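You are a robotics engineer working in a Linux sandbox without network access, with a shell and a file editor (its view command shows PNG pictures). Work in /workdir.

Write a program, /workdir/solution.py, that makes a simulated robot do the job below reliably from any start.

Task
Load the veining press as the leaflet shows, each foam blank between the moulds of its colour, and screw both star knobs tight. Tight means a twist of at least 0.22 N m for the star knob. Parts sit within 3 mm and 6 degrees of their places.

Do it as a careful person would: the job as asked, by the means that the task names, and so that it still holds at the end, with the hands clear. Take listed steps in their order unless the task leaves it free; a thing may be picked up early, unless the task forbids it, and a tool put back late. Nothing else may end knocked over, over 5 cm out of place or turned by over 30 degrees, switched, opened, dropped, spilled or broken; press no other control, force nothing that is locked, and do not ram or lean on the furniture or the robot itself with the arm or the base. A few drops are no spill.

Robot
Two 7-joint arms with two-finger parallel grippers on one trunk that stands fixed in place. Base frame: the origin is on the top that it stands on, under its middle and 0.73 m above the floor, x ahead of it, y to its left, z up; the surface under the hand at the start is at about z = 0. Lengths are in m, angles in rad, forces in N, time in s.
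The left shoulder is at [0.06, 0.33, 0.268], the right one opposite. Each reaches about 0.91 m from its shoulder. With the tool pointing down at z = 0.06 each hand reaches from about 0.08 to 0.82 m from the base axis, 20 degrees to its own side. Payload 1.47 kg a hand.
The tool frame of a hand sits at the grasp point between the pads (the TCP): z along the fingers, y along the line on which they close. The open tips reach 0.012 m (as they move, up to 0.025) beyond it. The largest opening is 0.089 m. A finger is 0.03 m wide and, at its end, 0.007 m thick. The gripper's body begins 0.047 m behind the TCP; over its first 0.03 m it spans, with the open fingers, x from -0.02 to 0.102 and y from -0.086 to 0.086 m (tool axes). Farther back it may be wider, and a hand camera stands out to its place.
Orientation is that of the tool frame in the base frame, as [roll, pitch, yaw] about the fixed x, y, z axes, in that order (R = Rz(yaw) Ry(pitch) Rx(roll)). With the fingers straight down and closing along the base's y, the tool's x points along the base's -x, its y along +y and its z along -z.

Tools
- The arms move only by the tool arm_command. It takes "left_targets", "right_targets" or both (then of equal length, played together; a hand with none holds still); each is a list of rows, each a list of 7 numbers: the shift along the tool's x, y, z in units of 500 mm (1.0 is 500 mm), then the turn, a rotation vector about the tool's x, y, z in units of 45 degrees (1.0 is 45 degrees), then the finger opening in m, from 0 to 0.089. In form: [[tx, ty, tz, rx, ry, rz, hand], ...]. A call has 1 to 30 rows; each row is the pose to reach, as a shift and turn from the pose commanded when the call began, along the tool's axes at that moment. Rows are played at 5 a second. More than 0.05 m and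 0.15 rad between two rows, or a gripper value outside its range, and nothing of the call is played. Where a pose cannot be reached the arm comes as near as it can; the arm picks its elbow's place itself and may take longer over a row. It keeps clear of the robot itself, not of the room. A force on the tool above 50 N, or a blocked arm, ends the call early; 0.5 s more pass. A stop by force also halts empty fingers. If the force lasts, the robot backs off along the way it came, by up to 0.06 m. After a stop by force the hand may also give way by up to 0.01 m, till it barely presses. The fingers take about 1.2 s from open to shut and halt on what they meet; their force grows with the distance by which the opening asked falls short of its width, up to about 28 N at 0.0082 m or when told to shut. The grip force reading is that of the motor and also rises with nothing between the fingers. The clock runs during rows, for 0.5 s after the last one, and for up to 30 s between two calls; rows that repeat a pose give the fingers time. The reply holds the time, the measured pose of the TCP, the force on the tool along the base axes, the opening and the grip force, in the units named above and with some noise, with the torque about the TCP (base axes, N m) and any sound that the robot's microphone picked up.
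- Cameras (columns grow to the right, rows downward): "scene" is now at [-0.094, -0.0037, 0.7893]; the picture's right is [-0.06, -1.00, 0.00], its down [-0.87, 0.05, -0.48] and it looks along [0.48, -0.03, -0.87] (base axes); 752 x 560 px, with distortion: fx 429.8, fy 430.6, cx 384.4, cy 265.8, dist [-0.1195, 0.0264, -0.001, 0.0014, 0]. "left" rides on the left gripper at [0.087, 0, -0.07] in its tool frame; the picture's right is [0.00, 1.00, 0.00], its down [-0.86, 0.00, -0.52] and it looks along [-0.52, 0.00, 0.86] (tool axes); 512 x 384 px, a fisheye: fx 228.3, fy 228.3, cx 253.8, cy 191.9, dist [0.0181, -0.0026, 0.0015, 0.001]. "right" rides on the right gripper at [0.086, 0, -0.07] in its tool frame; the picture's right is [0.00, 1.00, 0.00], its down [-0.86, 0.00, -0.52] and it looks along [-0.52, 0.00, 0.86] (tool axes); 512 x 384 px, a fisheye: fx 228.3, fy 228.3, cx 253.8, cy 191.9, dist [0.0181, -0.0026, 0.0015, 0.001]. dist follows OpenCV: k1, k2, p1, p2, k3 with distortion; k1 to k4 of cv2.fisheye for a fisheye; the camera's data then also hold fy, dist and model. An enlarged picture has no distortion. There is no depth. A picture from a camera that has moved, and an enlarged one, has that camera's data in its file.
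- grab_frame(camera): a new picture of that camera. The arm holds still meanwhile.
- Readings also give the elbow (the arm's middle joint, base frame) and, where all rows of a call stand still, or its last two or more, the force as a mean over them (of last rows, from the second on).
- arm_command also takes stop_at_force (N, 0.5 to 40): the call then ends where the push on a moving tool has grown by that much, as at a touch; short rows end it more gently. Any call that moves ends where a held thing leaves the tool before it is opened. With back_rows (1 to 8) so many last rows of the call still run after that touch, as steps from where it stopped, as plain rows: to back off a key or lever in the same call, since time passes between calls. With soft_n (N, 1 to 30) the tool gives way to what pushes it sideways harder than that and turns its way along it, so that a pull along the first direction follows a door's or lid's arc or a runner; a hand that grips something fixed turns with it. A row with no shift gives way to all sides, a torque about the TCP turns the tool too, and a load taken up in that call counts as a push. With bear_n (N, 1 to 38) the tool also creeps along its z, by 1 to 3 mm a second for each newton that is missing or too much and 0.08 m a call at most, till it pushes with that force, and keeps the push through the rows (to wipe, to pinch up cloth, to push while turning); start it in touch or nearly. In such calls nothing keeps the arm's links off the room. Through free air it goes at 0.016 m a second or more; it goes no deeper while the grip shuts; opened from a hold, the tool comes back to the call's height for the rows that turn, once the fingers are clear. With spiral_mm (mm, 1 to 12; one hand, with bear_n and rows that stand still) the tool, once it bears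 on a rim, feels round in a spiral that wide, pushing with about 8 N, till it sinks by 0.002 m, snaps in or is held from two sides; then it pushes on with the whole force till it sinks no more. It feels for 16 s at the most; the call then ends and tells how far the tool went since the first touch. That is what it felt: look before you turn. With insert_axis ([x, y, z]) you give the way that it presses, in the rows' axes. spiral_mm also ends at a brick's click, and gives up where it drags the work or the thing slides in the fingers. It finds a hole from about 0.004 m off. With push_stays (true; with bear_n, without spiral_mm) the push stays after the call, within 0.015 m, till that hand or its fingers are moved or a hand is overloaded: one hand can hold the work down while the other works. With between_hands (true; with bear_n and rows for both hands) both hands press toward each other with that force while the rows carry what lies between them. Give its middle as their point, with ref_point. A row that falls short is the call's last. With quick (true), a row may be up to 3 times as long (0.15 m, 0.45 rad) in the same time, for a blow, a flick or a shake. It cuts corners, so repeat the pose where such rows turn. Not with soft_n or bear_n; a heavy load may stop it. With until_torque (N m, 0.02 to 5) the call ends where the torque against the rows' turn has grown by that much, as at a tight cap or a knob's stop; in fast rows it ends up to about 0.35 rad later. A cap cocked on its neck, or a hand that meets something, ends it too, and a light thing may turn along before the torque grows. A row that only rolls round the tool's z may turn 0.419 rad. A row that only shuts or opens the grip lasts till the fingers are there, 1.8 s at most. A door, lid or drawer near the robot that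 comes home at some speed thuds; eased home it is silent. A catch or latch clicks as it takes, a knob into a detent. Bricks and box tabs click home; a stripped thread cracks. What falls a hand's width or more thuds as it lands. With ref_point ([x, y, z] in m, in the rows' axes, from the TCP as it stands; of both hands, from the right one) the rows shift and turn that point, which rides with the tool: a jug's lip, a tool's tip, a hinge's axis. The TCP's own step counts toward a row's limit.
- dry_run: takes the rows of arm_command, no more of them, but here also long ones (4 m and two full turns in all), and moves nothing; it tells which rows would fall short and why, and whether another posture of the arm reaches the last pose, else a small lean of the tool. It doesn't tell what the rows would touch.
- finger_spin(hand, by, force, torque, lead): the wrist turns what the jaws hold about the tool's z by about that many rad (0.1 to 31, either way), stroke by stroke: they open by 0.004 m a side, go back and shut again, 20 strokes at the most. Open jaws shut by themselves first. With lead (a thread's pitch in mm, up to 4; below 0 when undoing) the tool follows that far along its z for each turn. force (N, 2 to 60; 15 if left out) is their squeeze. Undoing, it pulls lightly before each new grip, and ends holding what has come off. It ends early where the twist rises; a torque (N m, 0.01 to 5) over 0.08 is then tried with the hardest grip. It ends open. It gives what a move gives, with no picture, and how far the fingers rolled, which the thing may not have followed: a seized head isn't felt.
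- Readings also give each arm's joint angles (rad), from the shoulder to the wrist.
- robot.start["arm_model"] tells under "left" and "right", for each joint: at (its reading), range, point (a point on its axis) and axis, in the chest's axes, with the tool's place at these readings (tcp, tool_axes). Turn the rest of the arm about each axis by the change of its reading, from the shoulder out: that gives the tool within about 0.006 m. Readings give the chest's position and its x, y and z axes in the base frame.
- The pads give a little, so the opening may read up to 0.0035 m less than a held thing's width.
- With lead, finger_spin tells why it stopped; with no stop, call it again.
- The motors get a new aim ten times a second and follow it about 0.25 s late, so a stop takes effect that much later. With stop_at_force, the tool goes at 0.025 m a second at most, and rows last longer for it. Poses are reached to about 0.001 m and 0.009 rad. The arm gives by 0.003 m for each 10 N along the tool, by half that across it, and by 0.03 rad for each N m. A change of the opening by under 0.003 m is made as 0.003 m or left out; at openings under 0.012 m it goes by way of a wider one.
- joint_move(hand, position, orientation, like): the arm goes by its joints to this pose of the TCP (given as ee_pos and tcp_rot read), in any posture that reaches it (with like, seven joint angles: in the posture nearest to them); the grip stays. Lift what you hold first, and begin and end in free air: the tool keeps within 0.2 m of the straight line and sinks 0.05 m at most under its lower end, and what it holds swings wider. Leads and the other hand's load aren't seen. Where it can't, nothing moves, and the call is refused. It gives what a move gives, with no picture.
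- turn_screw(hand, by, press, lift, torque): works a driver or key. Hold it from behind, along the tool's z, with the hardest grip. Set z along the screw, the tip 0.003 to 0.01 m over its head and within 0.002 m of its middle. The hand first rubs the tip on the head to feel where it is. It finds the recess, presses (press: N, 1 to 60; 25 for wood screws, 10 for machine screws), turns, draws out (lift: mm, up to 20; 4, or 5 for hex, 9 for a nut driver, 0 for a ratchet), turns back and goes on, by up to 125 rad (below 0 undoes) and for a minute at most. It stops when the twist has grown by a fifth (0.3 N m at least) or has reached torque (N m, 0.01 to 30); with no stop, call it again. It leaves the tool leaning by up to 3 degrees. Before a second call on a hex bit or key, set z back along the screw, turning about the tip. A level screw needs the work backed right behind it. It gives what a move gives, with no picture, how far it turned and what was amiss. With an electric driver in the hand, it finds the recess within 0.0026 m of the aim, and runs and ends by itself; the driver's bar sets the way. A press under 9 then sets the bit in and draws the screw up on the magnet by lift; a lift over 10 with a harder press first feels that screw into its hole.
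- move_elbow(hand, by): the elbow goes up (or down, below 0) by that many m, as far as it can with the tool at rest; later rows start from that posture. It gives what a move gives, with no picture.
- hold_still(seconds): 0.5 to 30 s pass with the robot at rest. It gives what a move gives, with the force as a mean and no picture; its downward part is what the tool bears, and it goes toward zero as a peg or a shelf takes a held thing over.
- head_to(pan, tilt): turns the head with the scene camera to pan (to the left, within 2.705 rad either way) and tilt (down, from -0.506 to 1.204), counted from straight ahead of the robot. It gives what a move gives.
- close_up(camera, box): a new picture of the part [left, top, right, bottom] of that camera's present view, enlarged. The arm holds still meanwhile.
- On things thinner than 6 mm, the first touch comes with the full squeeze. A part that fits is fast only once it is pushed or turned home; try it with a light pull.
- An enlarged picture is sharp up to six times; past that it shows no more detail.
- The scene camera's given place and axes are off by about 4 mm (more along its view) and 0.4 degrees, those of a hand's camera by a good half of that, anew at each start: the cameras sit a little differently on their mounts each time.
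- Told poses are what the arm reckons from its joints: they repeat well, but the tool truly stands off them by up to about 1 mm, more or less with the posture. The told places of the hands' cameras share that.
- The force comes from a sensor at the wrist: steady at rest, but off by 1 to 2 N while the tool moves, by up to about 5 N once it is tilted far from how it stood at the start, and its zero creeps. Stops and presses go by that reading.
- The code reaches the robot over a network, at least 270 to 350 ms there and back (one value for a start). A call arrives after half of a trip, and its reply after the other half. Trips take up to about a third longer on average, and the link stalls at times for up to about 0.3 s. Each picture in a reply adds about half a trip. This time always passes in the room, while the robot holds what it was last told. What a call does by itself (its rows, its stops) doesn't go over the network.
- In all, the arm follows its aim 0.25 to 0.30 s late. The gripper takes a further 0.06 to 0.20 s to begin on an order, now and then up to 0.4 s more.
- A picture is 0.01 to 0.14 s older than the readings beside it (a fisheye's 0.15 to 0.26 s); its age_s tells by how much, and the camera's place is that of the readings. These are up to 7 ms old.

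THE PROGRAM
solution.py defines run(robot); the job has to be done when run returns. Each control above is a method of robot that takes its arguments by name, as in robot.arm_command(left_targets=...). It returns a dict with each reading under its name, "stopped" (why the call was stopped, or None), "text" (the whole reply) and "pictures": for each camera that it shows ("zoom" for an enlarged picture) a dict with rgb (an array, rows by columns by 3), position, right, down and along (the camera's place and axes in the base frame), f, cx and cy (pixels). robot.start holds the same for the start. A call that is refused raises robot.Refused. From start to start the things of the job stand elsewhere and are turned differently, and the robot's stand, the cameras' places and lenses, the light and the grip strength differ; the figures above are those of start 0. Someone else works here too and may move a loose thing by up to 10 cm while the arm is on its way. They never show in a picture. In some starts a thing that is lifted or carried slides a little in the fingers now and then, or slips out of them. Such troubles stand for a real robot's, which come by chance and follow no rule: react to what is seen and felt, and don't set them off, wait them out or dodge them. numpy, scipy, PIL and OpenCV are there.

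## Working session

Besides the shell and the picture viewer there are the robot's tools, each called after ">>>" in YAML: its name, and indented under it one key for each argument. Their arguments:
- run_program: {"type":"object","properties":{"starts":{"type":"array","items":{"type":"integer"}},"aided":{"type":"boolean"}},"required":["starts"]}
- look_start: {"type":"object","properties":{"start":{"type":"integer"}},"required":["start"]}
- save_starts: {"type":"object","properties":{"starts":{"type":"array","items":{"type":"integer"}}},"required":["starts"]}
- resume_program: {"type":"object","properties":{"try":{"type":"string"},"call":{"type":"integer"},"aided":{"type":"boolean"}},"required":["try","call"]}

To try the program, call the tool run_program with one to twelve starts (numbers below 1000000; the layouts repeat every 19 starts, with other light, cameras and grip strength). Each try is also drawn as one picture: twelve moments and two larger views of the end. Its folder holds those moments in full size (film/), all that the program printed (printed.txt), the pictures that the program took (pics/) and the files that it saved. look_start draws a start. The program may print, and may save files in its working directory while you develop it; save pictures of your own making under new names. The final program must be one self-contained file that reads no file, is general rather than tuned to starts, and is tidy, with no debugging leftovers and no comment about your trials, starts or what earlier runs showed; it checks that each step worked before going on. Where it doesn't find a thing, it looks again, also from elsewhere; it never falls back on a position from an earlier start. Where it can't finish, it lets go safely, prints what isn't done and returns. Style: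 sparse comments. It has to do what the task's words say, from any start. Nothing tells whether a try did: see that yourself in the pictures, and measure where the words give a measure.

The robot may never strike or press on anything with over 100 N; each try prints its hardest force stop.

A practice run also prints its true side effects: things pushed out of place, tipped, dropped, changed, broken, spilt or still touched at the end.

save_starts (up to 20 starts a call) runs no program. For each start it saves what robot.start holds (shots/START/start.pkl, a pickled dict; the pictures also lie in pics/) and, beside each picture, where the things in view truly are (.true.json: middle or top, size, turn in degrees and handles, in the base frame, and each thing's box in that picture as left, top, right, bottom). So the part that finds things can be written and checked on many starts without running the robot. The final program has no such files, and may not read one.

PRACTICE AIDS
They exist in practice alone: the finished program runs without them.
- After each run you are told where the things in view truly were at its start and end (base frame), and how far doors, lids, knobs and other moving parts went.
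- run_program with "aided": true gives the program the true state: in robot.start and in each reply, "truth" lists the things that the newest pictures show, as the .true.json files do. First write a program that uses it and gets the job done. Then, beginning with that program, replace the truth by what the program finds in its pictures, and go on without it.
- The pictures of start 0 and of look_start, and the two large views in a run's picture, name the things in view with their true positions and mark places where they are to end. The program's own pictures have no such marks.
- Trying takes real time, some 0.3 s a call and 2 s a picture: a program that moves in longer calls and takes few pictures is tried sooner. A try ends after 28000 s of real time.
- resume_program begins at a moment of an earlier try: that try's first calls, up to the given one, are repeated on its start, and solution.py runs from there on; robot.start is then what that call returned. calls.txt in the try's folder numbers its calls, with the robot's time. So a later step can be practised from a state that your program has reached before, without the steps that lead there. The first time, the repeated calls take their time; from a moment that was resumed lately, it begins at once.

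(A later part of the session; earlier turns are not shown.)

>>> resume_program:
  try: "027_start72"
  call: 110

```text
start 72: the program ran to its end; ended at 386 s after 76 calls; force stops 0; side effects: none; picture: runs/031_start72/film.png
truly, at the start (base frame, m): lower leaf mould middle [0.289, 0.405, 0.015], turned -90.0 degrees; leaf blank middle [0.289, 0.24, 0.017], turned -90.0 degrees; upper leaf mould middle [0.289, 0.32, 0.016], turned -90.0 degrees; stop sleeve middle [0.196, -0.232, 0.008], turned -89.0 degrees; thick washer middle [0.289, -0.205, 0.017], turned -90.0 degrees; lower petal mould middle [0.375, 0.406, 0.015], turned -172.0 degrees; petal blank middle [0.389, 0.24, 0.017], turned -90.0 degrees; upper petal mould middle [0.389, 0.32, 0.016], turned -90.0 degrees; stop sleeve middle [0.236, -0.132, 0.022], turned -137.0 degrees; thick washer middle [0.389, -0.205, 0.017], turned -90.0 degrees; press bar middle [0.486, -0.061, 0.02], turned 86.0 degrees; star knob middle [0.3, -0.265, 0.016], turned -112.0 degrees; star knob middle [0.39, -0.281, 0.016], turned -130.0 degrees; press base middle [0.334, 0.05, 0.046], turned -90.0 degrees; press project board middle [0.374, 0.05, 0.009], turned -90.0 degrees; press leaflet middle [0.647, 0.014, 0.133], turned -89.0 degrees
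truly, at the end (base frame, m): lower leaf mould middle [0.334, 0.088, 0.027], turned -90.0 degrees; leaf blank middle [0.334, 0.089, 0.03], turned -89.0 degrees; upper leaf mould middle [0.289, 0.32, 0.016], turned -90.0 degrees; stop sleeve middle [0.196, -0.232, 0.008], turned -89.0 degrees; thick washer middle [0.289, -0.205, 0.017], turned -90.0 degrees; lower petal mould middle [0.335, 0.012, 0.027], turned -90.0 degrees; petal blank middle [0.389, 0.24, 0.017], turned -90.0 degrees; upper petal mould middle [0.389, 0.32, 0.016], turned -90.0 degrees; stop sleeve middle [0.236, -0.132, 0.022], turned -137.0 degrees; thick washer middle [0.389, -0.205, 0.017], turned -90.0 degrees; press bar middle [0.486, -0.061, 0.02], turned 86.0 degrees; star knob middle [0.3, -0.265, 0.016], turned -112.0 degrees; star knob middle [0.39, -0.281, 0.016], turned -130.0 degrees
calls 186 time 385.6 cpu 33
```

```bash
cd /workdir && ls && wc -l src/*.py && cat build.sh && cat x3.py x4.py
```

```text
build.sh
c1.npy
dev.py
dev.txt
devlog.py
ed.py
ev.py
exp.py
fuzz.py
hs.py
kin.py
lg.sh
m1.png
m2.png
m3.png
m_base.py
m_parts.py
meas.py
mfit.py
mkresume.py
mont.py
pics
resume.py
rp.py
runs
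shots
solution.py
src
src_v0
src_v1
src_v2
src_v3
start0
stats.py
t.py
t1.py
t2.py
t3.py
t4.py
t5.py
t6.py
t7.py
tv.py
x1.py
x2.py
x3.py
x4.py
xcore.py
xik.py
   334 src/a_shapes.py
   414 src/b_vision.py
   293 src/c_arm.py
   430 src/d_rig.py
   772 src/e_task.py
  2243 total
#!/bin/bash
# usage: build.sh [extra files]  -> solution.py
cd /workdir && cat src/[a-z]_*.py "$@" > solution.py && python -c "import ast;ast.parse(open('solution.py').read())"
_insert = Job.insert
DROP = dict(rng=None, left={'leaf blank': 3, 'petal blank': 3})
def insert(self, arm, seat, goal):
    if DROP['rng'] is None:
        DROP['rng'] = np.random.default_rng(int(np.asarray(self.rig.robot.start['pictures']['scene']['rgb']).sum()) + 1)
    rng = DROP['rng']
    if DROP['left'].get(seat.name):
        DROP['left'][seat.name] -= 1
        T = self.above(arm, goal @ inverse(arm.held.T)); s = min(1.0, rng.uniform(0.62, 1.1))
        q = arm.joints + s * (arm.posture(T)[0] - arm.joints); p, R, _ = links(arm.side, q[None])
        V = pose(p[0] + np.append(rng.normal(0, 0.004, 2), 0), spin(np.append(rng.normal(0, 0.06, 2), 0)) @ R[0]); V = shifted(V, max(0, self.above(arm, V)[2, 3] - V[2, 3]) * UP)
        way = (T - arm.aim)[:3, 3] * (1, 1, 0); way *= 0.02 * (1.05 - s) / (norm(way) + 1e-6)
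        try: arm.travel(V, q)
        except Trouble as t:
            if not arm.held: raise
        dlog('SHIFT DROP', seat.name, round(s, 2), (carry(inverse(self.rig.base.T), arm.tool[:3, 3]) * 1000).round())
        arm.opening = arm.held_width + 0.008
        arm.play([arm.row(shifted(arm.aim, way * n)) for n in (1, 2, 3)], shifted(arm.aim, 3 * way))
        arm.check_hold()
    _insert(self, arm, seat, goal)
Job.insert = insert
def work(self):
    self.persist('finding the press', self.rig.survey, lambda: self.rig.surveyed, 4)
    for seat in self.seats[:4]:
        self.persist(f'placing the {seat.name}', lambda: self.fill(seat), lambda: seat in self.rig.seated, 40)
    _print('BLANKS IN')
Job.work = work
def work(self):
    seat = next(s for s in self.seats if s not in self.rig.seated)
    self.persist('x', lambda: self.fill(seat), lambda: seat in self.rig.seated, 8)
Job.work = work
```

```bash
cd /workdir && cat src/e_task.py
```

```text
# ---------------------------------------------------------------- grasps

HOVER = 0.112
STEEPEST = 1.1


class Grasp:
    """The tool's pose on a part, the part's width there, and what speaks against it."""

    def __init__(self, tips, R, width, cost):
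        self.width, self.cost = width * MM, cost
        self.T = pose(np.array(tips) * MM, R) @ pose((0, 0, -tip_depth(self.width)))


def pinches(name):
    """Where a part can be pinched: yaw, place along x, width, cost, sideways shifts, heights of the tips."""
    if 'mould' in name:
        heights = (7.5, 11, 2.5) if 'lower' in name else (9, 12.5, 2.5)
        return [(k * 90, 0, 58 if k % 2 else 48, 0, (0, 9, -9), heights) for k in range(4)]
    if 'blank' in name:
        x, width = (-6.4, 29) if 'leaf' in name else (7.5, 33)
        return [(k * 90, *((0, 44.8, 5) if k % 2 else (x, width, 0)), (0,), (-2.2,)) for k in range(4)]
    if name == 'bar':
        return [(k * 90, 0, 52, 0, (0, 15, -15, 30, -30, 45, -45, 70, -70, 98, -98), (2.5,)) for k in (1, 3)]
    if name == 'knob':
        return [(k * 30, 0, 39 if k % 2 else 34.5, 3 * (k % 2), (0, 5, -5), (7, 2.5)) for k in range(12)]
    if name == 'sleeve':
        return [(k * 30, 0, 18, 0, (0, 3.5, -3.5, 7, -7), (14, 2.5)) for k in range(12)]
    return [(k * 30, 0, 24, 0, (0,), (-0.8, 1.0)) for k in range(12)]


@functools.cache
def grasps(shape):
    found, top = [], shape.size[2] / MM
    pitches = range(-165, 181, 15) if top > 15 else (0, 15, -15) if top > 10 else range(-90, 91, 15)
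    for (yaw, x, width, cost, shifts, heights), pitch in itertools.product(pinches(shape.name), pitches):
        R = turn(2, math.radians(yaw))
        along, corner = math.cos(math.radians(pitch)), 16 * abs(math.sin(math.radians(pitch)))
        reach = 2 * (top < 10 and pitch != 0)
        if abs(along) < 0.3 or reach:
            levels = [top / 2]
        else:
            levels = [h + corner for h in heights] if along > 0 else [top - heights[-1] - corner]
        for shift, (rank, z) in itertools.product(shifts, enumerate(levels)):
            if z < top - 2 or len(levels) == 1 or rank == len(levels) - 1:
                axes = R @ DOWN @ turn(1, math.radians(pitch))
                found.append(Grasp(R @ (shift, 0, z) + (x, 0, 0) + reach * axes[:, 2], axes, width,
                                   cost + 7 * abs(shift) * MM / shape.radius + 1.2 * rank + reach))
    # Off a bare floor, only the corners of the pads get hold of a blank.
    pitches = (12, -12, 25, -25, 40, -40) if 'blank' in shape.name else ()
    for (yaw, x, width, cost, *_), pitch, z in itertools.product(pinches(shape.name), pitches, (0.4, -2)):
        axes = turn(2, math.radians(yaw)) @ DOWN @ turn(1, math.radians(pitch))
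        tips = (x, 0, z + 2 * abs(axes[2, 0])) + 14 * np.sign(axes[2, 0]) * axes[:, 0]
        found.append(Grasp(tips, axes, width, cost + 1 + z / 5))
    return found


def lean(T):
    return math.acos(min(1.0, -T[2, 2]))


def lean_cost(T):
    return 6 * lean(T)


def cramped(point):
    """How much too near a place is to the arms' feet."""
    return 0.6 * (max(0.0, 0.27 - norm(abs(point[:2]) - SHOULDER[:2])) + max(0.0, 0.22 - point[0]))


def variants(shape, T):
    """The poses in which a part looks the same."""
    period = shape.period or math.pi / 6
    return [T @ pose(R=turn(2, k * period)) for k in range(round(2 * math.pi / period))]


def nearest_variant(shape, T, like):
    yaw = yaw_of(inverse(T) @ like)
    return T @ pose(R=turn(2, yaw - wrap(yaw, shape.period) if shape.period else yaw))


Plan = namedtuple('Plan', 'cost arm thing grasp opening joints goal goals steepest')


class Handler:
    """Takes parts up and lays them down."""

    def __init__(self, robot):
        self.rig = Rig(robot)
        self.failed, self.tried, self.source, self.disturbed = [], [], None, False

    def surroundings(self, thing=None, floor=0.0):
        """The solids round a part: those that a hand may touch from above, and those to keep off."""
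        solids = [TABLE] + self.rig.board.solids() + self.rig.obstacles(thing)
        level = max(BOARD_TOP, floor) + 0.0012
        return [s for s in solids if s.top < level], [s for s in solids if s.top >= level]

    def hand_gap(self, T, opening, solids):
        floors, walls = solids
        points = carry(T, hand_points(opening))
        if clearance(points, floors) < 0.0002:
            return 0.0
        studs = carry(inverse(T) @ self.rig.base.T, STUD_POINTS)
        return min(clearance(points, walls, 0.008), clearance(studs, BODY_SOLIDS) - 0.005)

    def rate(self, arm, T, openings, solids):
        """The cost of bringing the hand down to a pose, with the posture and the opening for it."""
        options = [(np.inf, None)]
        for rank, opening in enumerate(openings):
            gap = self.hand_gap(T, opening, solids)
            options += [(3 * (1 - gap / 0.008) ** 2 + 0.4 * rank ** 2, opening)] * int(gap > 0.0008)
        cost, opening = min(options, key=first)
        if opening:
            joints, strained = arm.posture(T)
            if joints is not None:
                high = arm.posture(shifted(T, (HOVER + 0.04 - T[2, 3]) * UP), joints)[0]
                if high is not None and abs(high - joints).max() < 0.9:
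                    return cost + strained + 0.3 * strain(high) + lean_cost(T), joints, opening
        return np.inf, None, None

    def landing(self, arm, hold, width, goals, steepest, solids, known):
        """The cheapest of the goals for a part that is held so, and its cost."""
        best = np.inf, None
        for goal in goals:
            T = goal @ hold
            key = arm.name, width, T.round(3).tobytes()
            if lean(T) < steepest and abs(T[2, 1]) < 0.3 and lean_cost(T) < best[0]:
                if key not in known:
                    known[key] = self.rate(arm, T, [width + 0.006], solids)[0]
                best = min(best, (known[key], goal), key=first)
        return best

    def covered(self, thing):
        return any(clearance(thing.points, t.shadows()) < min(-0.002, clearance(t.points, thing.shadows()))
                   for t in self.rig.loose if t is not thing)

    def plan(self, thing, goals, arms, steepest):
        """The best way for one of the arms to take a thing and to lay it in one of the goal poses."""
        if self.covered(thing) or thing.misses >= 3:
            return None
        solids, there = self.surroundings(thing, thing.points[:, 2].min()), self.surroundings(thing)
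        best, known, options = None, {}, []
        ups = np.array([goal[2, :3] for goal in goals])
        spares = MM * np.array([9, 5] if thing.shape.size[2] < 0.006 else [14, 9, 5])
        for arm, grasp in itertools.product(arms, grasps(thing.shape)):
            T, least = thing.T @ grasp.T, math.acos(min(1.0, (-ups @ grasp.T[:3, 2]).max()))
            if lean(T) < STEEPEST and abs(T[2, 1]) < 0.7 and least < steepest:
                cost = grasp.cost + 4 * max(0.0, arm.side * (T[1, 3] - self.rig.base.T[1, 3]) + 0.05)
                cost += 2 * self.failed.count((arm, grasp)) + 6 * abs(T[2, 1])
                cost += 0.4 * norm(spin_of(T[:3, :3] @ arm.aim[:3, :3].T))
                options.append((cost + lean_cost(T) + 6 * least, cost, arm, grasp, T))
        for bound, cost, arm, grasp, T in sorted(options, key=first):
            if best and bound >= best.cost:
                break
            more, joints, opening = self.rate(arm, T, grasp.width + spares, solids)
            if cost + more < (best.cost if best else np.inf):
                last, goal = self.landing(arm, grasp.T, grasp.width, goals, steepest, there, known)
                if cost + more + last < (best.cost if best else np.inf):
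                    best = Plan(cost + more + last, arm, thing, grasp, opening, joints, goal, goals, steepest)
        return best

    def above(self, arm, T, height=HOVER):
        """The pose over T at which the hand and its load are that high."""
        points = hand_points(arm.opening)
        if arm.held:
            points = np.concatenate([points, carry(arm.held.T, arm.held.shape.corners)])
        return shifted(T, (height - carry(T, points)[:, 2].min()) * UP)

    def rise(self, arm):
        T = self.above(arm, arm.aim)
        if T[2, 3] > arm.aim[2, 3] + 0.002:
            arm.move(T, step=0.016)

    def approach(self, plan):
        """Brings the open hand over the thing and looks closely; returns the plan as it stands after that."""
        rig, arm, thing = self.rig, plan.arm, plan.thing
        rig.park(arm.other)
        for _ in range(3):
            self.failed.append((arm, plan.grasp))
            arm.travel(self.above(arm, thing.T @ plan.grasp.T), plan.joints)
            self.failed.pop()
            arm.grip(plan.opening)
            if not rig.inspect(arm, thing):
                raise Trouble(f'the {thing.shape.name} is not where it was')
            plan = self.plan(thing, plan.goals, [arm], plan.steepest)
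            if not plan:
                raise Trouble(f'the {thing.shape.name} cannot be taken as planned')
            T = thing.T @ plan.grasp.T
            if norm(spin_of(T[:3, :3] @ arm.aim[:3, :3].T)) < 0.35 and norm((T - arm.aim)[:2, 3]) < 0.03:
                break
        else:
            arm.travel(self.above(arm, T), plan.joints)
        arm.grip(plan.opening)
        return plan

    def feel_floor(self, arm, T, width):
        """Touches the floor near the pose T, and leaves the tips room to sink as they shut to the width."""
        free = arm.reading('wrist_force')[2]
        arm.move(shifted(T, -0.004 * UP), guard=3, gently=0.009)
        sink = tip_depth(width) - tip_depth(arm.width) + GIVE * max(0.0, arm.reading('wrist_force')[2] - free)
        if sink > 0.0007:
            arm.move(shifted(arm.aim, (sink - 0.0004) * UP))

    def pick(self, plan):
        plan = self.approach(plan)
        rig, arm, thing, width = self.rig, plan.arm, plan.thing, plan.grasp.width
        name, T = thing.shape.name, thing.T @ plan.grasp.T
        self.failed.append((arm, plan.grasp))
        thing.misses += 1
        entry = shifted(T, 0.025 * (UP - T[:3, 1] * T[2, 1]))
        arm.move(self.above(arm, entry, HOVER - 0.015))
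        blocked = abs(T[2, 1]) > 0.04 and arm.move(entry, guard=5)
        hand = carry(T, hand_points(width))
        scant = 'blank' in name and hand[:, 2].min() > thing.middle[2] - 0.0015
        low = clearance(hand, self.surroundings(thing, thing.points[:, 2].min())[0]) < 0.0015
        if (low or scant) and not blocked:
            self.feel_floor(arm, T, width)
        elif not blocked:
            arm.move(T, guard=5, gently=0.004)
        if arm.tool[2, 3] > T[2, 3] + 0.0035:
            raise Trouble(f'the fingers met something over the {name}')
        arm.grip(width - (0.0045 if 'blank' in name else 0.012), 0.003 if low or scant else WIDEST)
        if abs(arm.width - width) > (0.006 if name == 'knob' else 0.003) or arm.reading('finger_force') < 3:
            arm.grip(plan.opening)
            raise Trouble(f'the fingers missed the {name}')
        rig.loose.remove(thing)
        rig.reconsider(thing.shape)
        self.source = thing.T
        arm.held, arm.held_width = Thing(thing.shape, inverse(arm.tool) @ thing.T), arm.width
        self.rise(arm)
        self.failed.pop()
        return plan

    def measure_hold(self, arm):
        """Measures how the part lies in the fingers."""
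        held, tool = arm.held, arm.tool
        shape, before = held.shape, tool @ held.T
        if shape.radius > 0.1:
            shots = [arm.look(carry(before, (0, y * MM, 0.012)), 0.045) for y in STUDS]
        else:
            shots = [arm.look(carry(before, shape.middle), shape.radius + 0.01)]
        arm.check_hold()
        axes, best = tool[:3, :3], (0, None)
        slides = itertools.product((0, -0.005, 0.005), (0, 0.004, 0.008), (0, -0.2, 0.2))
        for x, z, pitch in sorted(slides, key=np.count_nonzero):
            guess = tool @ pose((x, 0, z + 0.02), turn(1, pitch)) @ pose((0, 0, -0.02)) @ held.T
            T, found, share = refine(shots, shape, guess, [0.004, 0.0015, 0.004, 0.01, 0.12, 0.03], 3 * MM, axes=axes)
            best = max(best, (found * (share > 0.1), T), key=first)
            if best[0] > 0.85:
                break
        found, T = best
        if found < 0.72:
            raise Trouble(f'the {shape.name} does not show in the fingers')
        tilt = np.cross(T[:3, 2], before[:3, 2])
        if norm(tilt) < 0.04 and shape.radius < 0.1:
            guess = lying(shape, carry(T, shape.middle), spin(tilt) @ T[:3, :3])
            T = refine(shots, shape, guess, [0.004, 0.0015, 0.002, 0.002, 0.004, 0.03], 1.5 * MM, axes=axes)[0]
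        held.T = inverse(tool) @ T
        return found

    def release(self, arm):
        thing, arm.held = Thing(arm.held.shape, arm.tool @ arm.held.T), None
        self.rig.last_seen[thing.shape.name] = thing.middle
        arm.grip(arm.held_width + 0.007)
        self.rise(arm)
        return thing

    def spots(self, shape, near, but=None):
        """A few free and level places for a part, near a point."""
        rig, solids, options = self.rig, self.rig.obstacles(but), []
        long = shape.radius > 0.1
        radius, spine = (0.03, np.outer(np.arange(-4, 5) * 0.026, (0, 1, 0))) if long else (shape.radius, np.zeros((1, 3)))
        for x, y in itertools.product(np.arange(0.15, rig.board.T[0, 3] + 0.14, 0.02), np.arange(-0.42, 0.45, 0.02)):
            point = np.array([x, y + rig.board.T[1, 3], 0.008])
            gap = clearance(point + spine, solids, 0.1 + radius) - radius
            rim = lift(circle(radius, n=4), 0)
            grounds = {rig.ground(point + p) for p in np.concatenate([spine[0] + rim, spine[-1] + rim])}
            if gap > 0.012 and len(grounds) == 1:
                options.append((gap - 0.08 * norm(point - near) - cramped(point), point * (1, 1, 0) + grounds.pop() * UP))
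        chosen = []
        for _, point in sorted(options, key=lambda option: -option[0]):
            if len(chosen) < 5 and all(norm(point - other) > 0.08 for other in chosen):
                chosen.append(point)
        return chosen

    def resting(self, thing, but=None):
        """Lists of poses for a part at free places: first upright, then otherwise, at last as it now leans."""
        shape = thing.shape
        yaws = np.arange(0, 2 * math.pi, math.pi if shape.radius > 0.1 else math.pi / 6)
        spots = self.spots(shape, thing.middle, but)

        def rank(R):
            return round(abs(R[2, 2]) if shape.flip else R[2, 2])

        groups = [list(turns) for _, turns in itertools.groupby(shape.rests, rank)]
        for turns in groups + [[turn(2, -yaw_of(thing.T)) @ thing.T[:3, :3]]] if spots else ():
            yield [lying(shape, spot + (standing(shape, R) + 0.003) * UP, turn(2, yaw) @ R)
                   for R in turns for spot in spots for yaw in yaws]

    def lay_down(self, arm, goal):
< truncated lines 302-467 >
...eat.on]
        T, found, share = refine(shots, mould.shape, rig.base.T @ mould.T, [0.002, 0.002, 3e-4, 0.002, 0.002, 0.03],
                                 2 * MM, rig.base.solids())
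        if found > 0.75 and share > 0.5:
            mould.T = level(inverse(rig.base.T) @ T)

    def slide_down(self, arm, seat, T):
        """Takes a part down its stud to the tool pose T; it may catch where the thread ends."""
        end = T[2, 3] - (0.004 if seat.name == 'knob' else 0.001)
        arm.move(shifted(T, (end - T[2, 3]) * UP), guard=5, gently=0.006)
        if seat.T[2, 3] < THREAD_END and arm.tool[2, 3] > end + 0.008:
            arm.bear(bear_n=8, spiral_mm=1.5)
            arm.move(shifted(arm.aim, min(0.0, end - arm.aim[2, 3]) * UP), guard=5, gently=0.006)

    def insert(self, arm, seat, goal):
        """Lowers the held part on to its seat and lets go."""
        rig = self.rig
        aside = np.array([math.copysign(0.085, arm.aim[0, 3] - goal[0, 3]) * (seat.name == 'bar'), 0, 0])
        T = goal @ inverse(arm.held.T)
        arm.travel(shifted(self.above(arm, T), aside), arm.posture(T)[0])
        depth = seat.mouth - seat.T[2, 3]
        for attempt in range(6):
            self.measure_hold(arm)
            mouth = carry(rig.base.T, seat.T[:3, 3] * (1, 1, 0) + seat.mouth * UP)
            shots = rig.measure_base(arm, mouth - 0.02 * UP * seat.on_stud if seat.name != 'bar' else None)
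            if seat.on:
                self.measure_mould(seat, shots[1:])
            T = self.aim_at(arm, seat)
            arm.move(shifted(T, (arm.aim[2, 3] - T[2, 3]) * UP))
            if attempt == 0 and not seat.on_stud:
                arm.move(shifted(T, (depth + 0.018) * UP), guard=6)
                continue
            if 'blank' in seat.name:
                arm.move(self.above(arm, T, mouth[2] + 0.0012), guard=4, gently=0.004)
                break
            entered = depth - 0.0045 if seat.on_stud else 0.002
            arm.move(shifted(T, (depth - 0.006 if seat.on_stud else -0.0015) * UP), guard=4, gently=0.011)
            for way in [YIELDING] * 2 * seat.on_stud + [SPIRAL] * (attempt >= 2 + seat.on_stud):
                if arm.tool[2, 3] - T[2, 3] > entered:
                    arm.bear(**way)
                    T = shifted(arm.aim, (T[2, 3] - arm.aim[2, 3]) * UP)
            if arm.tool[2, 3] - T[2, 3] < entered:
                if seat.on_stud:
                    self.slide_down(arm, seat, T)
                break
            arm.move(shifted(arm.aim, (T[2, 3] + depth + 0.022 - arm.aim[2, 3]) * UP))
            if seat.name == 'bar':
                arm.move(shifted(arm.aim, aside))
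        else:
            raise Trouble(f'the {seat.name} does not go in')
        self.release(arm)

    def view_seat(self, arm, seat):
        """The pose, on the base, of the part on a seat; None where none shows there."""
        rig, shape = self.rig, seat.shape
        known = rig.seated.get(seat)
        expected = rig.seated[seat] = known or Thing(shape, self.seat_pose(seat))
        try:
            middle = carry(rig.base.T, expected.middle)
            shot = rig.measure_base(arm, middle if shape.radius < 0.1 else None, shape.radius + 0.015)[-1]
        finally:
            del rig.seated[seat]
            others = rig.blockers()
            rig.seated.update({seat: known} if known else {})
        want = rig.base.T @ expected.T
        if 'upper' in seat.name:
            others = [s for s in others if s.top > want[2, 3] + 0.012]
        if 'blank' in seat.name:
            mould = rig.seated[seat.on]
            if not filled(shot, Thing(mould.shape, rig.base.T @ mould.T), [s for t in rig.loose for s in t.solids()]):
                return None
        guesses = [want]
        if seat.name == 'knob':
            guesses = [want @ pose((0, 0, z), turn(2, k * math.pi / 18)) for k in range(6) for z in (0, -0.004, 0.004)]
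        T, found, share = max((refine([shot], shape, G, [0.003, 0.003, 0.004, 0.05, 0.05, 0.1], 3 * MM, others)
                               for G in guesses), key=lambda r: r[1])
        if found > 0.65 and share > 0.3 and colour_miss(shot, shape, T) < 0.3:
            return inverse(rig.base.T) @ T

    def check_seat(self, arm, seat, views=(None, 1.6, -2.6)):
        """Looks whether the seat holds its part as it should, and enters it in the list if so."""
        rig, want = self.rig, self.seat_pose(seat)
        for turned in views:
            if turned is not None:
                rig.view_from(arm, carry(rig.base.T, want[:3, 3]), 0.17, turned)
            T = self.view_seat(arm, seat)
            if T is not None:
                error = inverse(want) @ T
                straight = error[2, 2] > 0.996 and (abs(yaw_of(error)) < 0.08 or seat.shape.period < 1.1)
                if straight and norm(error[:2, 3]) < 0.0025 and abs(error[2, 3]) < 0.003:
                    rig.seated[seat] = Thing(seat.shape, level(T))
                    return True
        return False

    def landed(self, seat, place, views):
        """Whether a missing part lies on its seat; lying amiss there, it may hide the base."""
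        try:
            return self.check_seat(self.rig.nearer_arm(place), seat, views)
        except Moved:
            self.rig.relocate_base()
            return False

    def find(self, seat):
        """Accounts for a missing part, which may lie on this seat or under another part."""
        rig = self.rig
        place = carry(rig.base.T, seat.T[:3, 3])
        if norm((rig.last_seen.get(seat.name, place + 1) - place)[:2]) < 0.03 and self.landed(seat, place, (0,)):
            return
        rig.recover(seat.name)
        there = [t for t in rig.loose if t.shape is seat.shape and norm(t.T[:3, 3] - place) < 0.006]
        if there or rig.missing(seat.name) > 0:
            rig.loose = [t for t in rig.loose if t not in there]
            if self.landed(seat, place, (0, 1.6)):
                return
            rig.loose += there
        if rig.missing(seat.name) > 0:
            lids = [t for t in rig.loose if t.shape.radius > 1.3 * seat.shape.radius and t.middle[2] > 0.017]
            if not any(self.shift(t) for t in sorted(lids, key=lambda t: -t.shape.radius)):
                rig.reconsider(seat.shape)
                raise Trouble(f'the {seat.name} is nowhere to be seen')

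    def nudge(self, blank, seat):
        """Shoves a blank that has caught on the rim of its cavity in between the fingers; returns whether it tried."""
        rig = self.rig
        goal = rig.base.T @ self.seat_pose(seat) @ pose((seat.mouth - seat.T[2, 3]) * UP)
        off = inverse(goal) @ blank.T
        caught = norm(off[:2, 3]) < 0.012 and abs(yaw_of(off)) < 0.45 and blank.points[:, 2].min() < goal[2, 3] - 0.0015
        if not caught or self.tried.count(seat) >= 6:
            return False
        if not blank.views:
            rig.visit(blank)
            return True
        here, solids, options = goal @ level(shifted(off, -off[2, 3] * UP)), self.surroundings(blank, goal[2, 3]), []
        for arm, (yaw, x, width, *_) in itertools.product(rig.arms.values(), pinches(seat.name)):
            grasp = Grasp((x, 0, 0.6), turn(2, math.radians(yaw)) @ DOWN, width, 0)
            cost, joints, opening = self.rate(arm, here @ grasp.T, grasp.width + np.array([0.009, 0.005]), solids)
            cost += 3 * self.tried.count(width) - 2000 * abs(off[:3, 3] @ grasp.T[:3, 1])
            options.append((cost, arm, grasp, joints, opening, width))
        _, arm, grasp, joints, opening, width = min(options, key=first)
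        if joints is None:
            return False
        self.tried += [seat, width]
        self.disturbed = True
        rig.forget(blank)
        rig.park(arm.other)
        arm.travel(self.above(arm, here @ grasp.T), joints)
        arm.grip(opening)
        self.feel_floor(arm, here @ grasp.T, grasp.width)
        arm.grip(grasp.width - 0.0045, 0.003)
        end = goal @ grasp.T
        arm.move(shifted(end, (arm.aim - end)[2, 3] * UP), guard=5, gently=0.02)
        arm.grip(grasp.width + 0.005)
        self.rise(arm)
        return True

    def fill(self, seat):
        """Takes one step toward having the part on its seat."""
        rig = self.rig
        things = [t for t in rig.loose if t.shape is seat.shape]
        if not things or (rig.missing(seat.name) > 0 and seat.name in rig.last_seen):
            return self.find(seat)
        drop = 0.015 if 'blank' in seat.name else 0.005 if seat.name == 'washer' else 0.002
        goals = variants(seat.shape, shifted(rig.base.T @ self.seat_pose(seat), drop * UP))
        if 'blank' in seat.name and self.nudge(things[0], seat):
            return
        plans = [self.plan(t, goals, rig.arms.values(), 0.55) for t in things]
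        if not any(plans):
            return self.free(things[0], goals)
        plan = self.pick(min(filter(None, plans), key=lambda p: p.cost))
        self.insert(plan.arm, seat, plan.goal)
        if not self.check_seat(plan.arm, seat):
            raise Trouble(f'the {seat.name} does not sit right')
        del rig.last_seen[seat.name]
        self.tried = []

    def measure_knob(self, arm, seat):
        knob, T = self.rig.seated[seat], self.view_seat(arm, seat)
        if T is None:
            raise Trouble('a knob does not show on its stud')
        knob.T = nearest_variant(knob.shape, level(T), knob.T)

    def reach_knob(self, arm, seat):
        """Brings the open fingers round a knob, with the wrist turned back for a stroke."""
        rig, knob = self.rig, self.rig.seated[seat]
        rig.park(arm.other)
        holds = [Grasp((0, 0, 7), turn(2, k * STAR) @ DOWN, 34.5, 0).T for k in range(6)]
        postures = [arm.posture(rig.base.T @ knob.T @ hold, centred=True) for hold in holds]
        (joints, cost), hold = min(zip(postures, holds), key=lambda option: option[0][1])
        if joints is None:
            raise Trouble('a knob is out of reach')
        hold = hold @ pose(R=turn(2, -STROKE / 2))
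        arm.travel(self.above(arm, rig.base.T @ knob.T @ hold), joints - np.eye(7)[6] * arm.side * STROKE / 2)
        arm.grip(0.05)
        self.measure_knob(arm, seat)
        T = rig.base.T @ knob.T @ hold
        arm.move(self.above(arm, T, HOVER - 0.005))
        if arm.move(T, guard=5):
            raise Trouble('the fingers met something over a knob')

    def run_down(self, arm, knob):
        """Turns a knob stroke by stroke; returns whether it came to a stop."""
        strokes = (knob.T[2, 3] - KNOB_DOWN) / SINK
        for stroke in range(round(strokes) + 3):
            if abs(arm.width - 0.034) > 0.004:
                raise Trouble('the fingers missed a knob')
            start = arm.aim
            stopped = arm.roll(STROKE, 0.4 if stroke < strokes - 2 else 0.2, 0.0012, until_torque=0.12)
            turned = wrap(yaw_of(inverse(start) @ arm.aim) - STROKE / 2) + STROKE / 2
            sunk = min(SINK * turned / STROKE, max(0.0, knob.T[2, 3] - KNOB_DOWN))
            knob.T = knob.T @ pose(-sunk * UP, turn(2, -turned))
            back = round(turned / STAR) * STAR
            if back > 0:
                arm.roll(-back, 0.4, sunk - (start[2, 3] - arm.aim[2, 3]), [0.05], [0.05, 0.0])
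            if stopped:
                return True
        return False

    def tighten(self, arm, idle):
        """Turns on in small steps; returns whether the twist that tells a tight knob was felt."""
        for step in range(26):
            arm.roll(0.045, 0.4, after=[0.0] * 2)
            if step >= 8 and arm.reading('moment')[2] - idle < 0.1:
                break
            if arm.reading('moment')[2] - idle > TWIST:
                arm.play([arm.row(arm.aim)] * 3, arm.aim)
                if arm.reading('moment')[2] - idle > 0.9 * TWIST:
                    return True
        return False

    def screw(self, seat):
        """Screws a knob down and tight, and sees that it then sits on its washer."""
        arm, knob = self.rig.arms['left'], self.rig.seated[seat]
        self.reach_knob(arm, seat)
        idle = arm.reading('moment')[2]
        arm.grip(0.0)
        tight = self.run_down(arm, knob) and self.tighten(arm, idle)
        arm.grip(0.05)
        self.rise(arm)
        self.measure_knob(arm, seat)
        if tight and knob.T[2, 3] > KNOB_DOWN + 0.0018:
            raise Trouble('a knob has stuck short of its washer')
        if tight:
            self.tight.append(seat)

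    def regroup(self, doubt_base=False):
        """Gets both hands empty and clear after a step has failed."""
        rig = self.rig
        for arm in rig.arms.values():
            arm.aim = arm.tool
            if not arm.held and arm.reading('finger_force') > 2:
                arm.grip(arm.width + 0.012)
            self.rise(arm)
            if arm.held:
                self.put_aside(arm)
        if doubt_base and rig.surveyed:
            rig.relocate_base()

    def persist(self, what, step, done, tries=20):
        """Repeats a step until it is done, within so many tries and a limit of time."""
        troubled = doubt_base = False
        deadline = self.rig.state['time_s'] + PATIENCE
        for attempt in range(1, tries + 1):
            try:
                if troubled:
                    self.regroup(doubt_base)
                    troubled = doubt_base = False
                if not done():
                    step()
                if done():
                    return
            except (Trouble, ValueError) as trouble:
                print(f'{what}: {trouble}')
                troubled, doubt_base = True, doubt_base or isinstance(trouble, Moved) or attempt % 5 == 0
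            if self.rig.state['time_s'] > deadline:
                break
        raise Trouble(what)

    def work(self):
        rig = self.rig
        self.persist('finding the press', rig.survey, lambda: rig.surveyed, 4)
        for seat in self.seats:
            self.persist(f'placing the {seat.name}', lambda: self.fill(seat), lambda: seat in rig.seated)
        for seat in (self.seats[-2], self.seats[-1], self.seats[-2]):
            count = self.tight.count(seat)
            self.persist('screwing a knob', lambda: self.screw(seat), lambda: self.tight.count(seat) > count, 10)

    def finish(self):
        """Leaves the hands empty and clear, and tells what is not done."""
        for _ in range(3):
            with suppress(Trouble):
                self.regroup()
        for arm in self.rig.arms.values():
            with suppress(Trouble):
                self.rig.park(arm)
        left = [f'placing the {seat.name}' for seat in self.seats if seat not in self.rig.seated]
        left += ['tightening a knob' for seat in self.seats[-2:] if seat not in self.tight]
        print('Not done: ' + ', '.join(left) if left else 'The press is loaded and both knobs are tight.')


def run(robot):
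    job = Job(robot)
    try:
        job.work()
    except Exception as trouble:
        print('Gave up', trouble)
    job.finish()
```

```bash
cd /workdir && sed -n 300,470p src/e_task.py
```

```text
    def lay_down(self, arm, goal):
        T = goal @ inverse(arm.held.T)
        arm.travel(self.above(arm, T), arm.posture(T)[0])
        with suppress(Trouble):
            self.measure_hold(arm)
        if not arm.held:
            raise Trouble('a part slipped out')
        T = goal @ inverse(arm.held.T)
        arm.move(self.above(arm, T, HOVER - 0.015))
        arm.move(self.above(arm, T, carry(goal, arm.held.shape.corners)[:, 2].min() - 0.007), guard=4, gently=0.01)
        thing = self.release(arm)
        self.rig.enter(Thing(thing.shape, shifted(thing.T, (goal[2, 3] - 0.003 - thing.T[2, 3]) * UP)))

    def put_aside(self, arm):
        """Lays down what the hand holds, at a free place or else where it came from."""
        for goals in self.resting(Thing(arm.held.shape, arm.tool @ arm.held.T)):
            goal = self.landing(arm, inverse(arm.held.T), arm.held_width, goals, STEEPEST, self.surroundings(), {})[1]
            if goal is not None:
                with suppress(Trouble):
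                    self.lay_down(arm, goal)
            if not arm.held:
                return
        self.lay_down(arm, shifted(self.source, 0.003 * UP))

    def shift(self, thing):
        """Moves a part to a free place, as near to upright as one grasp allows; returns whether it could."""
        for goals in self.resting(thing, thing):
            plan = self.plan(thing, goals, self.rig.arms.values(), STEEPEST)
            if plan:
                plan = self.pick(plan)
                self.lay_down(plan.arm, plan.goal)
                return True
        return False

    def slides(self, thing):
        """The level shifts that take a part into more open room, best first."""
        rig, points = self.rig, thing.points + 0.0015 * UP
        solids = [s for s in rig.obstacles(thing) + rig.board.solids() if s.top > points[:, 2].min()]
        around, options = rig.obstacles(thing), []

        def merit(by):
            gaps = clearances((points + by) * (1, 1, 0), around, 0.04)
            return 0.5 * gaps.min() + gaps.mean() - cramped(thing.middle + by) - 0.03 * norm(by)

        least, now = min(clearance(points, solids) - MM, 2 * MM), merit(np.zeros(3))
        for way in lift(circle(0.01, n=16), 0):
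            for by in np.outer(range(1, 14), way):
                if clearance(points + by, solids) < least:
                    break
                if len({rig.ground(p + by) for p in points[::8]} | {rig.ground(thing.middle)}) == 1:
                    options.append((now - merit(by), by))
        return [by for loss, by in sorted(options, key=first) if loss < -0.002]

    def plan_drag(self, thing):
        """An arm, its pose and posture with the shut fingertips on a part, and a shift; None where there is none."""
        bottom, top = np.percentile(thing.points[:, 2], (0, 100))
        solids, own, hands = self.surroundings(thing, min(bottom, 0.024)), thing.solids(), []
        for arm, k, pitch in itertools.product(self.rig.arms.values(), range(12), (0, 0.45, -0.45)):
            R = turn(2, k * math.pi / 6) @ DOWN @ turn(1, pitch)
            T = pose((*thing.middle[:2], top + MM), R) @ pose((0.016 * np.sign(R[2, 0].round(3)), 0, -tip_depth(0)))
            while T[2, 3] > bottom + 0.025 and clearance(carry(T, finger_points(MM, 1)), own) > 1.5 * MM:
                T = shifted(T, -MM * UP)
            cost, joints, _ = self.rate(arm, T, [MM], solids)
            hands += [(cost, arm, T, joints)] * int(cost < np.inf)
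        sink = (thing.middle[2] - bottom) * UP * ('blank' in thing.shape.name)
        for by, (_, arm, T, joints) in itertools.product(self.slides(thing)[:30], sorted(hands, key=first)[:16]):
            way = (shifted(T, share * by - sink) for share in np.linspace(1, 0.1, 10))
            if all(self.hand_gap(V, MM, ([], solids[1])) > 0.0008 for V in way):
                last = arm.posture(shifted(T, by), joints)[0]
                if last is not None and abs(last - joints).max() < 0.9:
                    return arm, T, joints, by

    def drag(self, thing):
        """Slides a part into the open under the fingertips; returns whether it could."""
        rig, plan = self.rig, not self.covered(thing) and self.plan_drag(thing)
        if plan:
            rig.visit(thing, plan[0])
            plan = self.plan_drag(thing)
        if not plan:
            return False
        arm, T, joints, by = plan
        rig.park(arm.other)
        arm.travel(self.above(arm, T), joints)
        arm.grip(0.0)
        self.disturbed = True
        arm.move(shifted(T, -0.007 * UP), guard=3, gently=0.013)
        if arm.tool[2, 3] > T[2, 3] + 0.004:
            raise Trouble(f'the fingers met something over the {thing.shape.name}')
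        start, end = arm.aim, shifted(arm.aim, by)
        arm.play([arm.row(partway(start, end, max(0.0, share))) for share in np.linspace(-0.1, 1, 28)], end, bear_n=4)
        thing.T = shifted(thing.T, 0.95 * (arm.tool - start)[:3, 3] * (1, 1, 0))
        thing.views = thing.misses = 0
        self.rise(arm)
        arm.grip(0.05)
        return True

    def hinders(self, neighbour, thing, goals):
        self.rig.loose.remove(neighbour)
        plan = self.plan(thing, goals, self.rig.arms.values(), STEEPEST)
        self.rig.loose.append(neighbour)
        return plan is not None

    def free(self, thing, goals):
        """Makes a part easier to take: moves it or, if it is hemmed in, a neighbour."""
        gaps = {t: clearance(thing.points, t.shadows(), 0.06) for t in self.rig.loose if t is not thing}
        near = sorted((t for t in gaps if gaps[t] < 0.06), key=gaps.get)
        unseen = [t for t in [thing] + near if not t.views and gaps.get(t, 0) < 0.025 and not self.covered(t)]
        if unseen:
            return self.rig.visit(max(unseen, key=lambda t: t.shape.radius))
        ways = [(self.shift, t) for t in [thing] + [t for t in near if self.hinders(t, thing, goals)]]
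        ways += [(way, t) for t in [thing] + near for way in (self.shift, self.drag) if (way, t) not in ways]
        for way, t in sorted(ways, key=lambda option: self.tried.count((option[0], option[1].shape)) // 2):
            self.tried.append((way, t.shape))
            if way(t):
                return
            self.tried.pop()
        self.rig.forget(thing)
        raise Trouble(f'the {thing.shape.name} cannot be taken')


# ---------------------------------------------------------------- the job

KNOB_DOWN = 0.061
STAR, STROKE = math.pi / 3, 4 * math.pi / 3
SINK = 1.25 * MM * STROKE / (2 * math.pi)
YIELDING, SPIRAL = dict(bear_n=5, soft_n=1), dict(bear_n=8, spiral_mm=3)
PATIENCE = 1500  # s for one step
TWIST = 0.37  # N m, well over the 0.22 asked for


class Seat:
    """A place in the press: its pose on the base, and the height at which a part enters it."""

    def __init__(self, name, y, z, mouth, on=None):
        self.name, self.shape, self.on = name, SHAPES[name], on
        self.T, self.mouth = pose((0, y * MM, z * MM)), mouth * MM
        self.on_stud = self.mouth >= STUD_TOP - MM


def leaflet():
    lower = {kind: Seat(f'lower {kind} mould', y, 12, 17) for kind, y in POCKETS.items()}
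    return [*lower.values(),
            *(Seat(f'{kind} blank', y, 23, 30, lower[kind]) for kind, y in POCKETS.items()),
            *(Seat(f'upper {kind} mould', y, 25, 30, lower[kind]) for kind, y in POCKETS.items()),
            *(Seat('sleeve', y, 12, 79) for y in STUDS), Seat('bar', 0, 44, 79),
            *(Seat('washer', y, 56, 79) for y in STUDS), *(Seat('knob', y, 69, 79) for y in STUDS)]


class Job(Handler):
    def __init__(self, robot):
        super().__init__(robot)
        self.seats, self.tight = leaflet(), []

    def seat_pose(self, seat):
        """Where the part is to lie, in the base's frame."""
        if seat.on:
            return self.rig.seated[seat.on].T @ inverse(seat.on.T) @ seat.T
        return seat.T

    def aim_at(self, arm, seat):
        """The tool pose that puts the held part on its seat."""
        goal = nearest_variant(seat.shape, self.rig.base.T @ self.seat_pose(seat), arm.tool @ arm.held.T)
        return goal @ inverse(arm.held.T)

    def measure_mould(self, seat, shots):
        """Measures the lower mould that a blank or an upper mould goes into."""
        rig, mould = self.rig, self.rig.seated[seat.on]
        T, found, share = refine(shots, mould.shape, rig.base.T @ mould.T, [0.002, 0.002, 3e-4, 0.002, 0.002, 0.03],
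                                 2 * MM, rig.base.solids())
        if found > 0.75 and share > 0.5:
```

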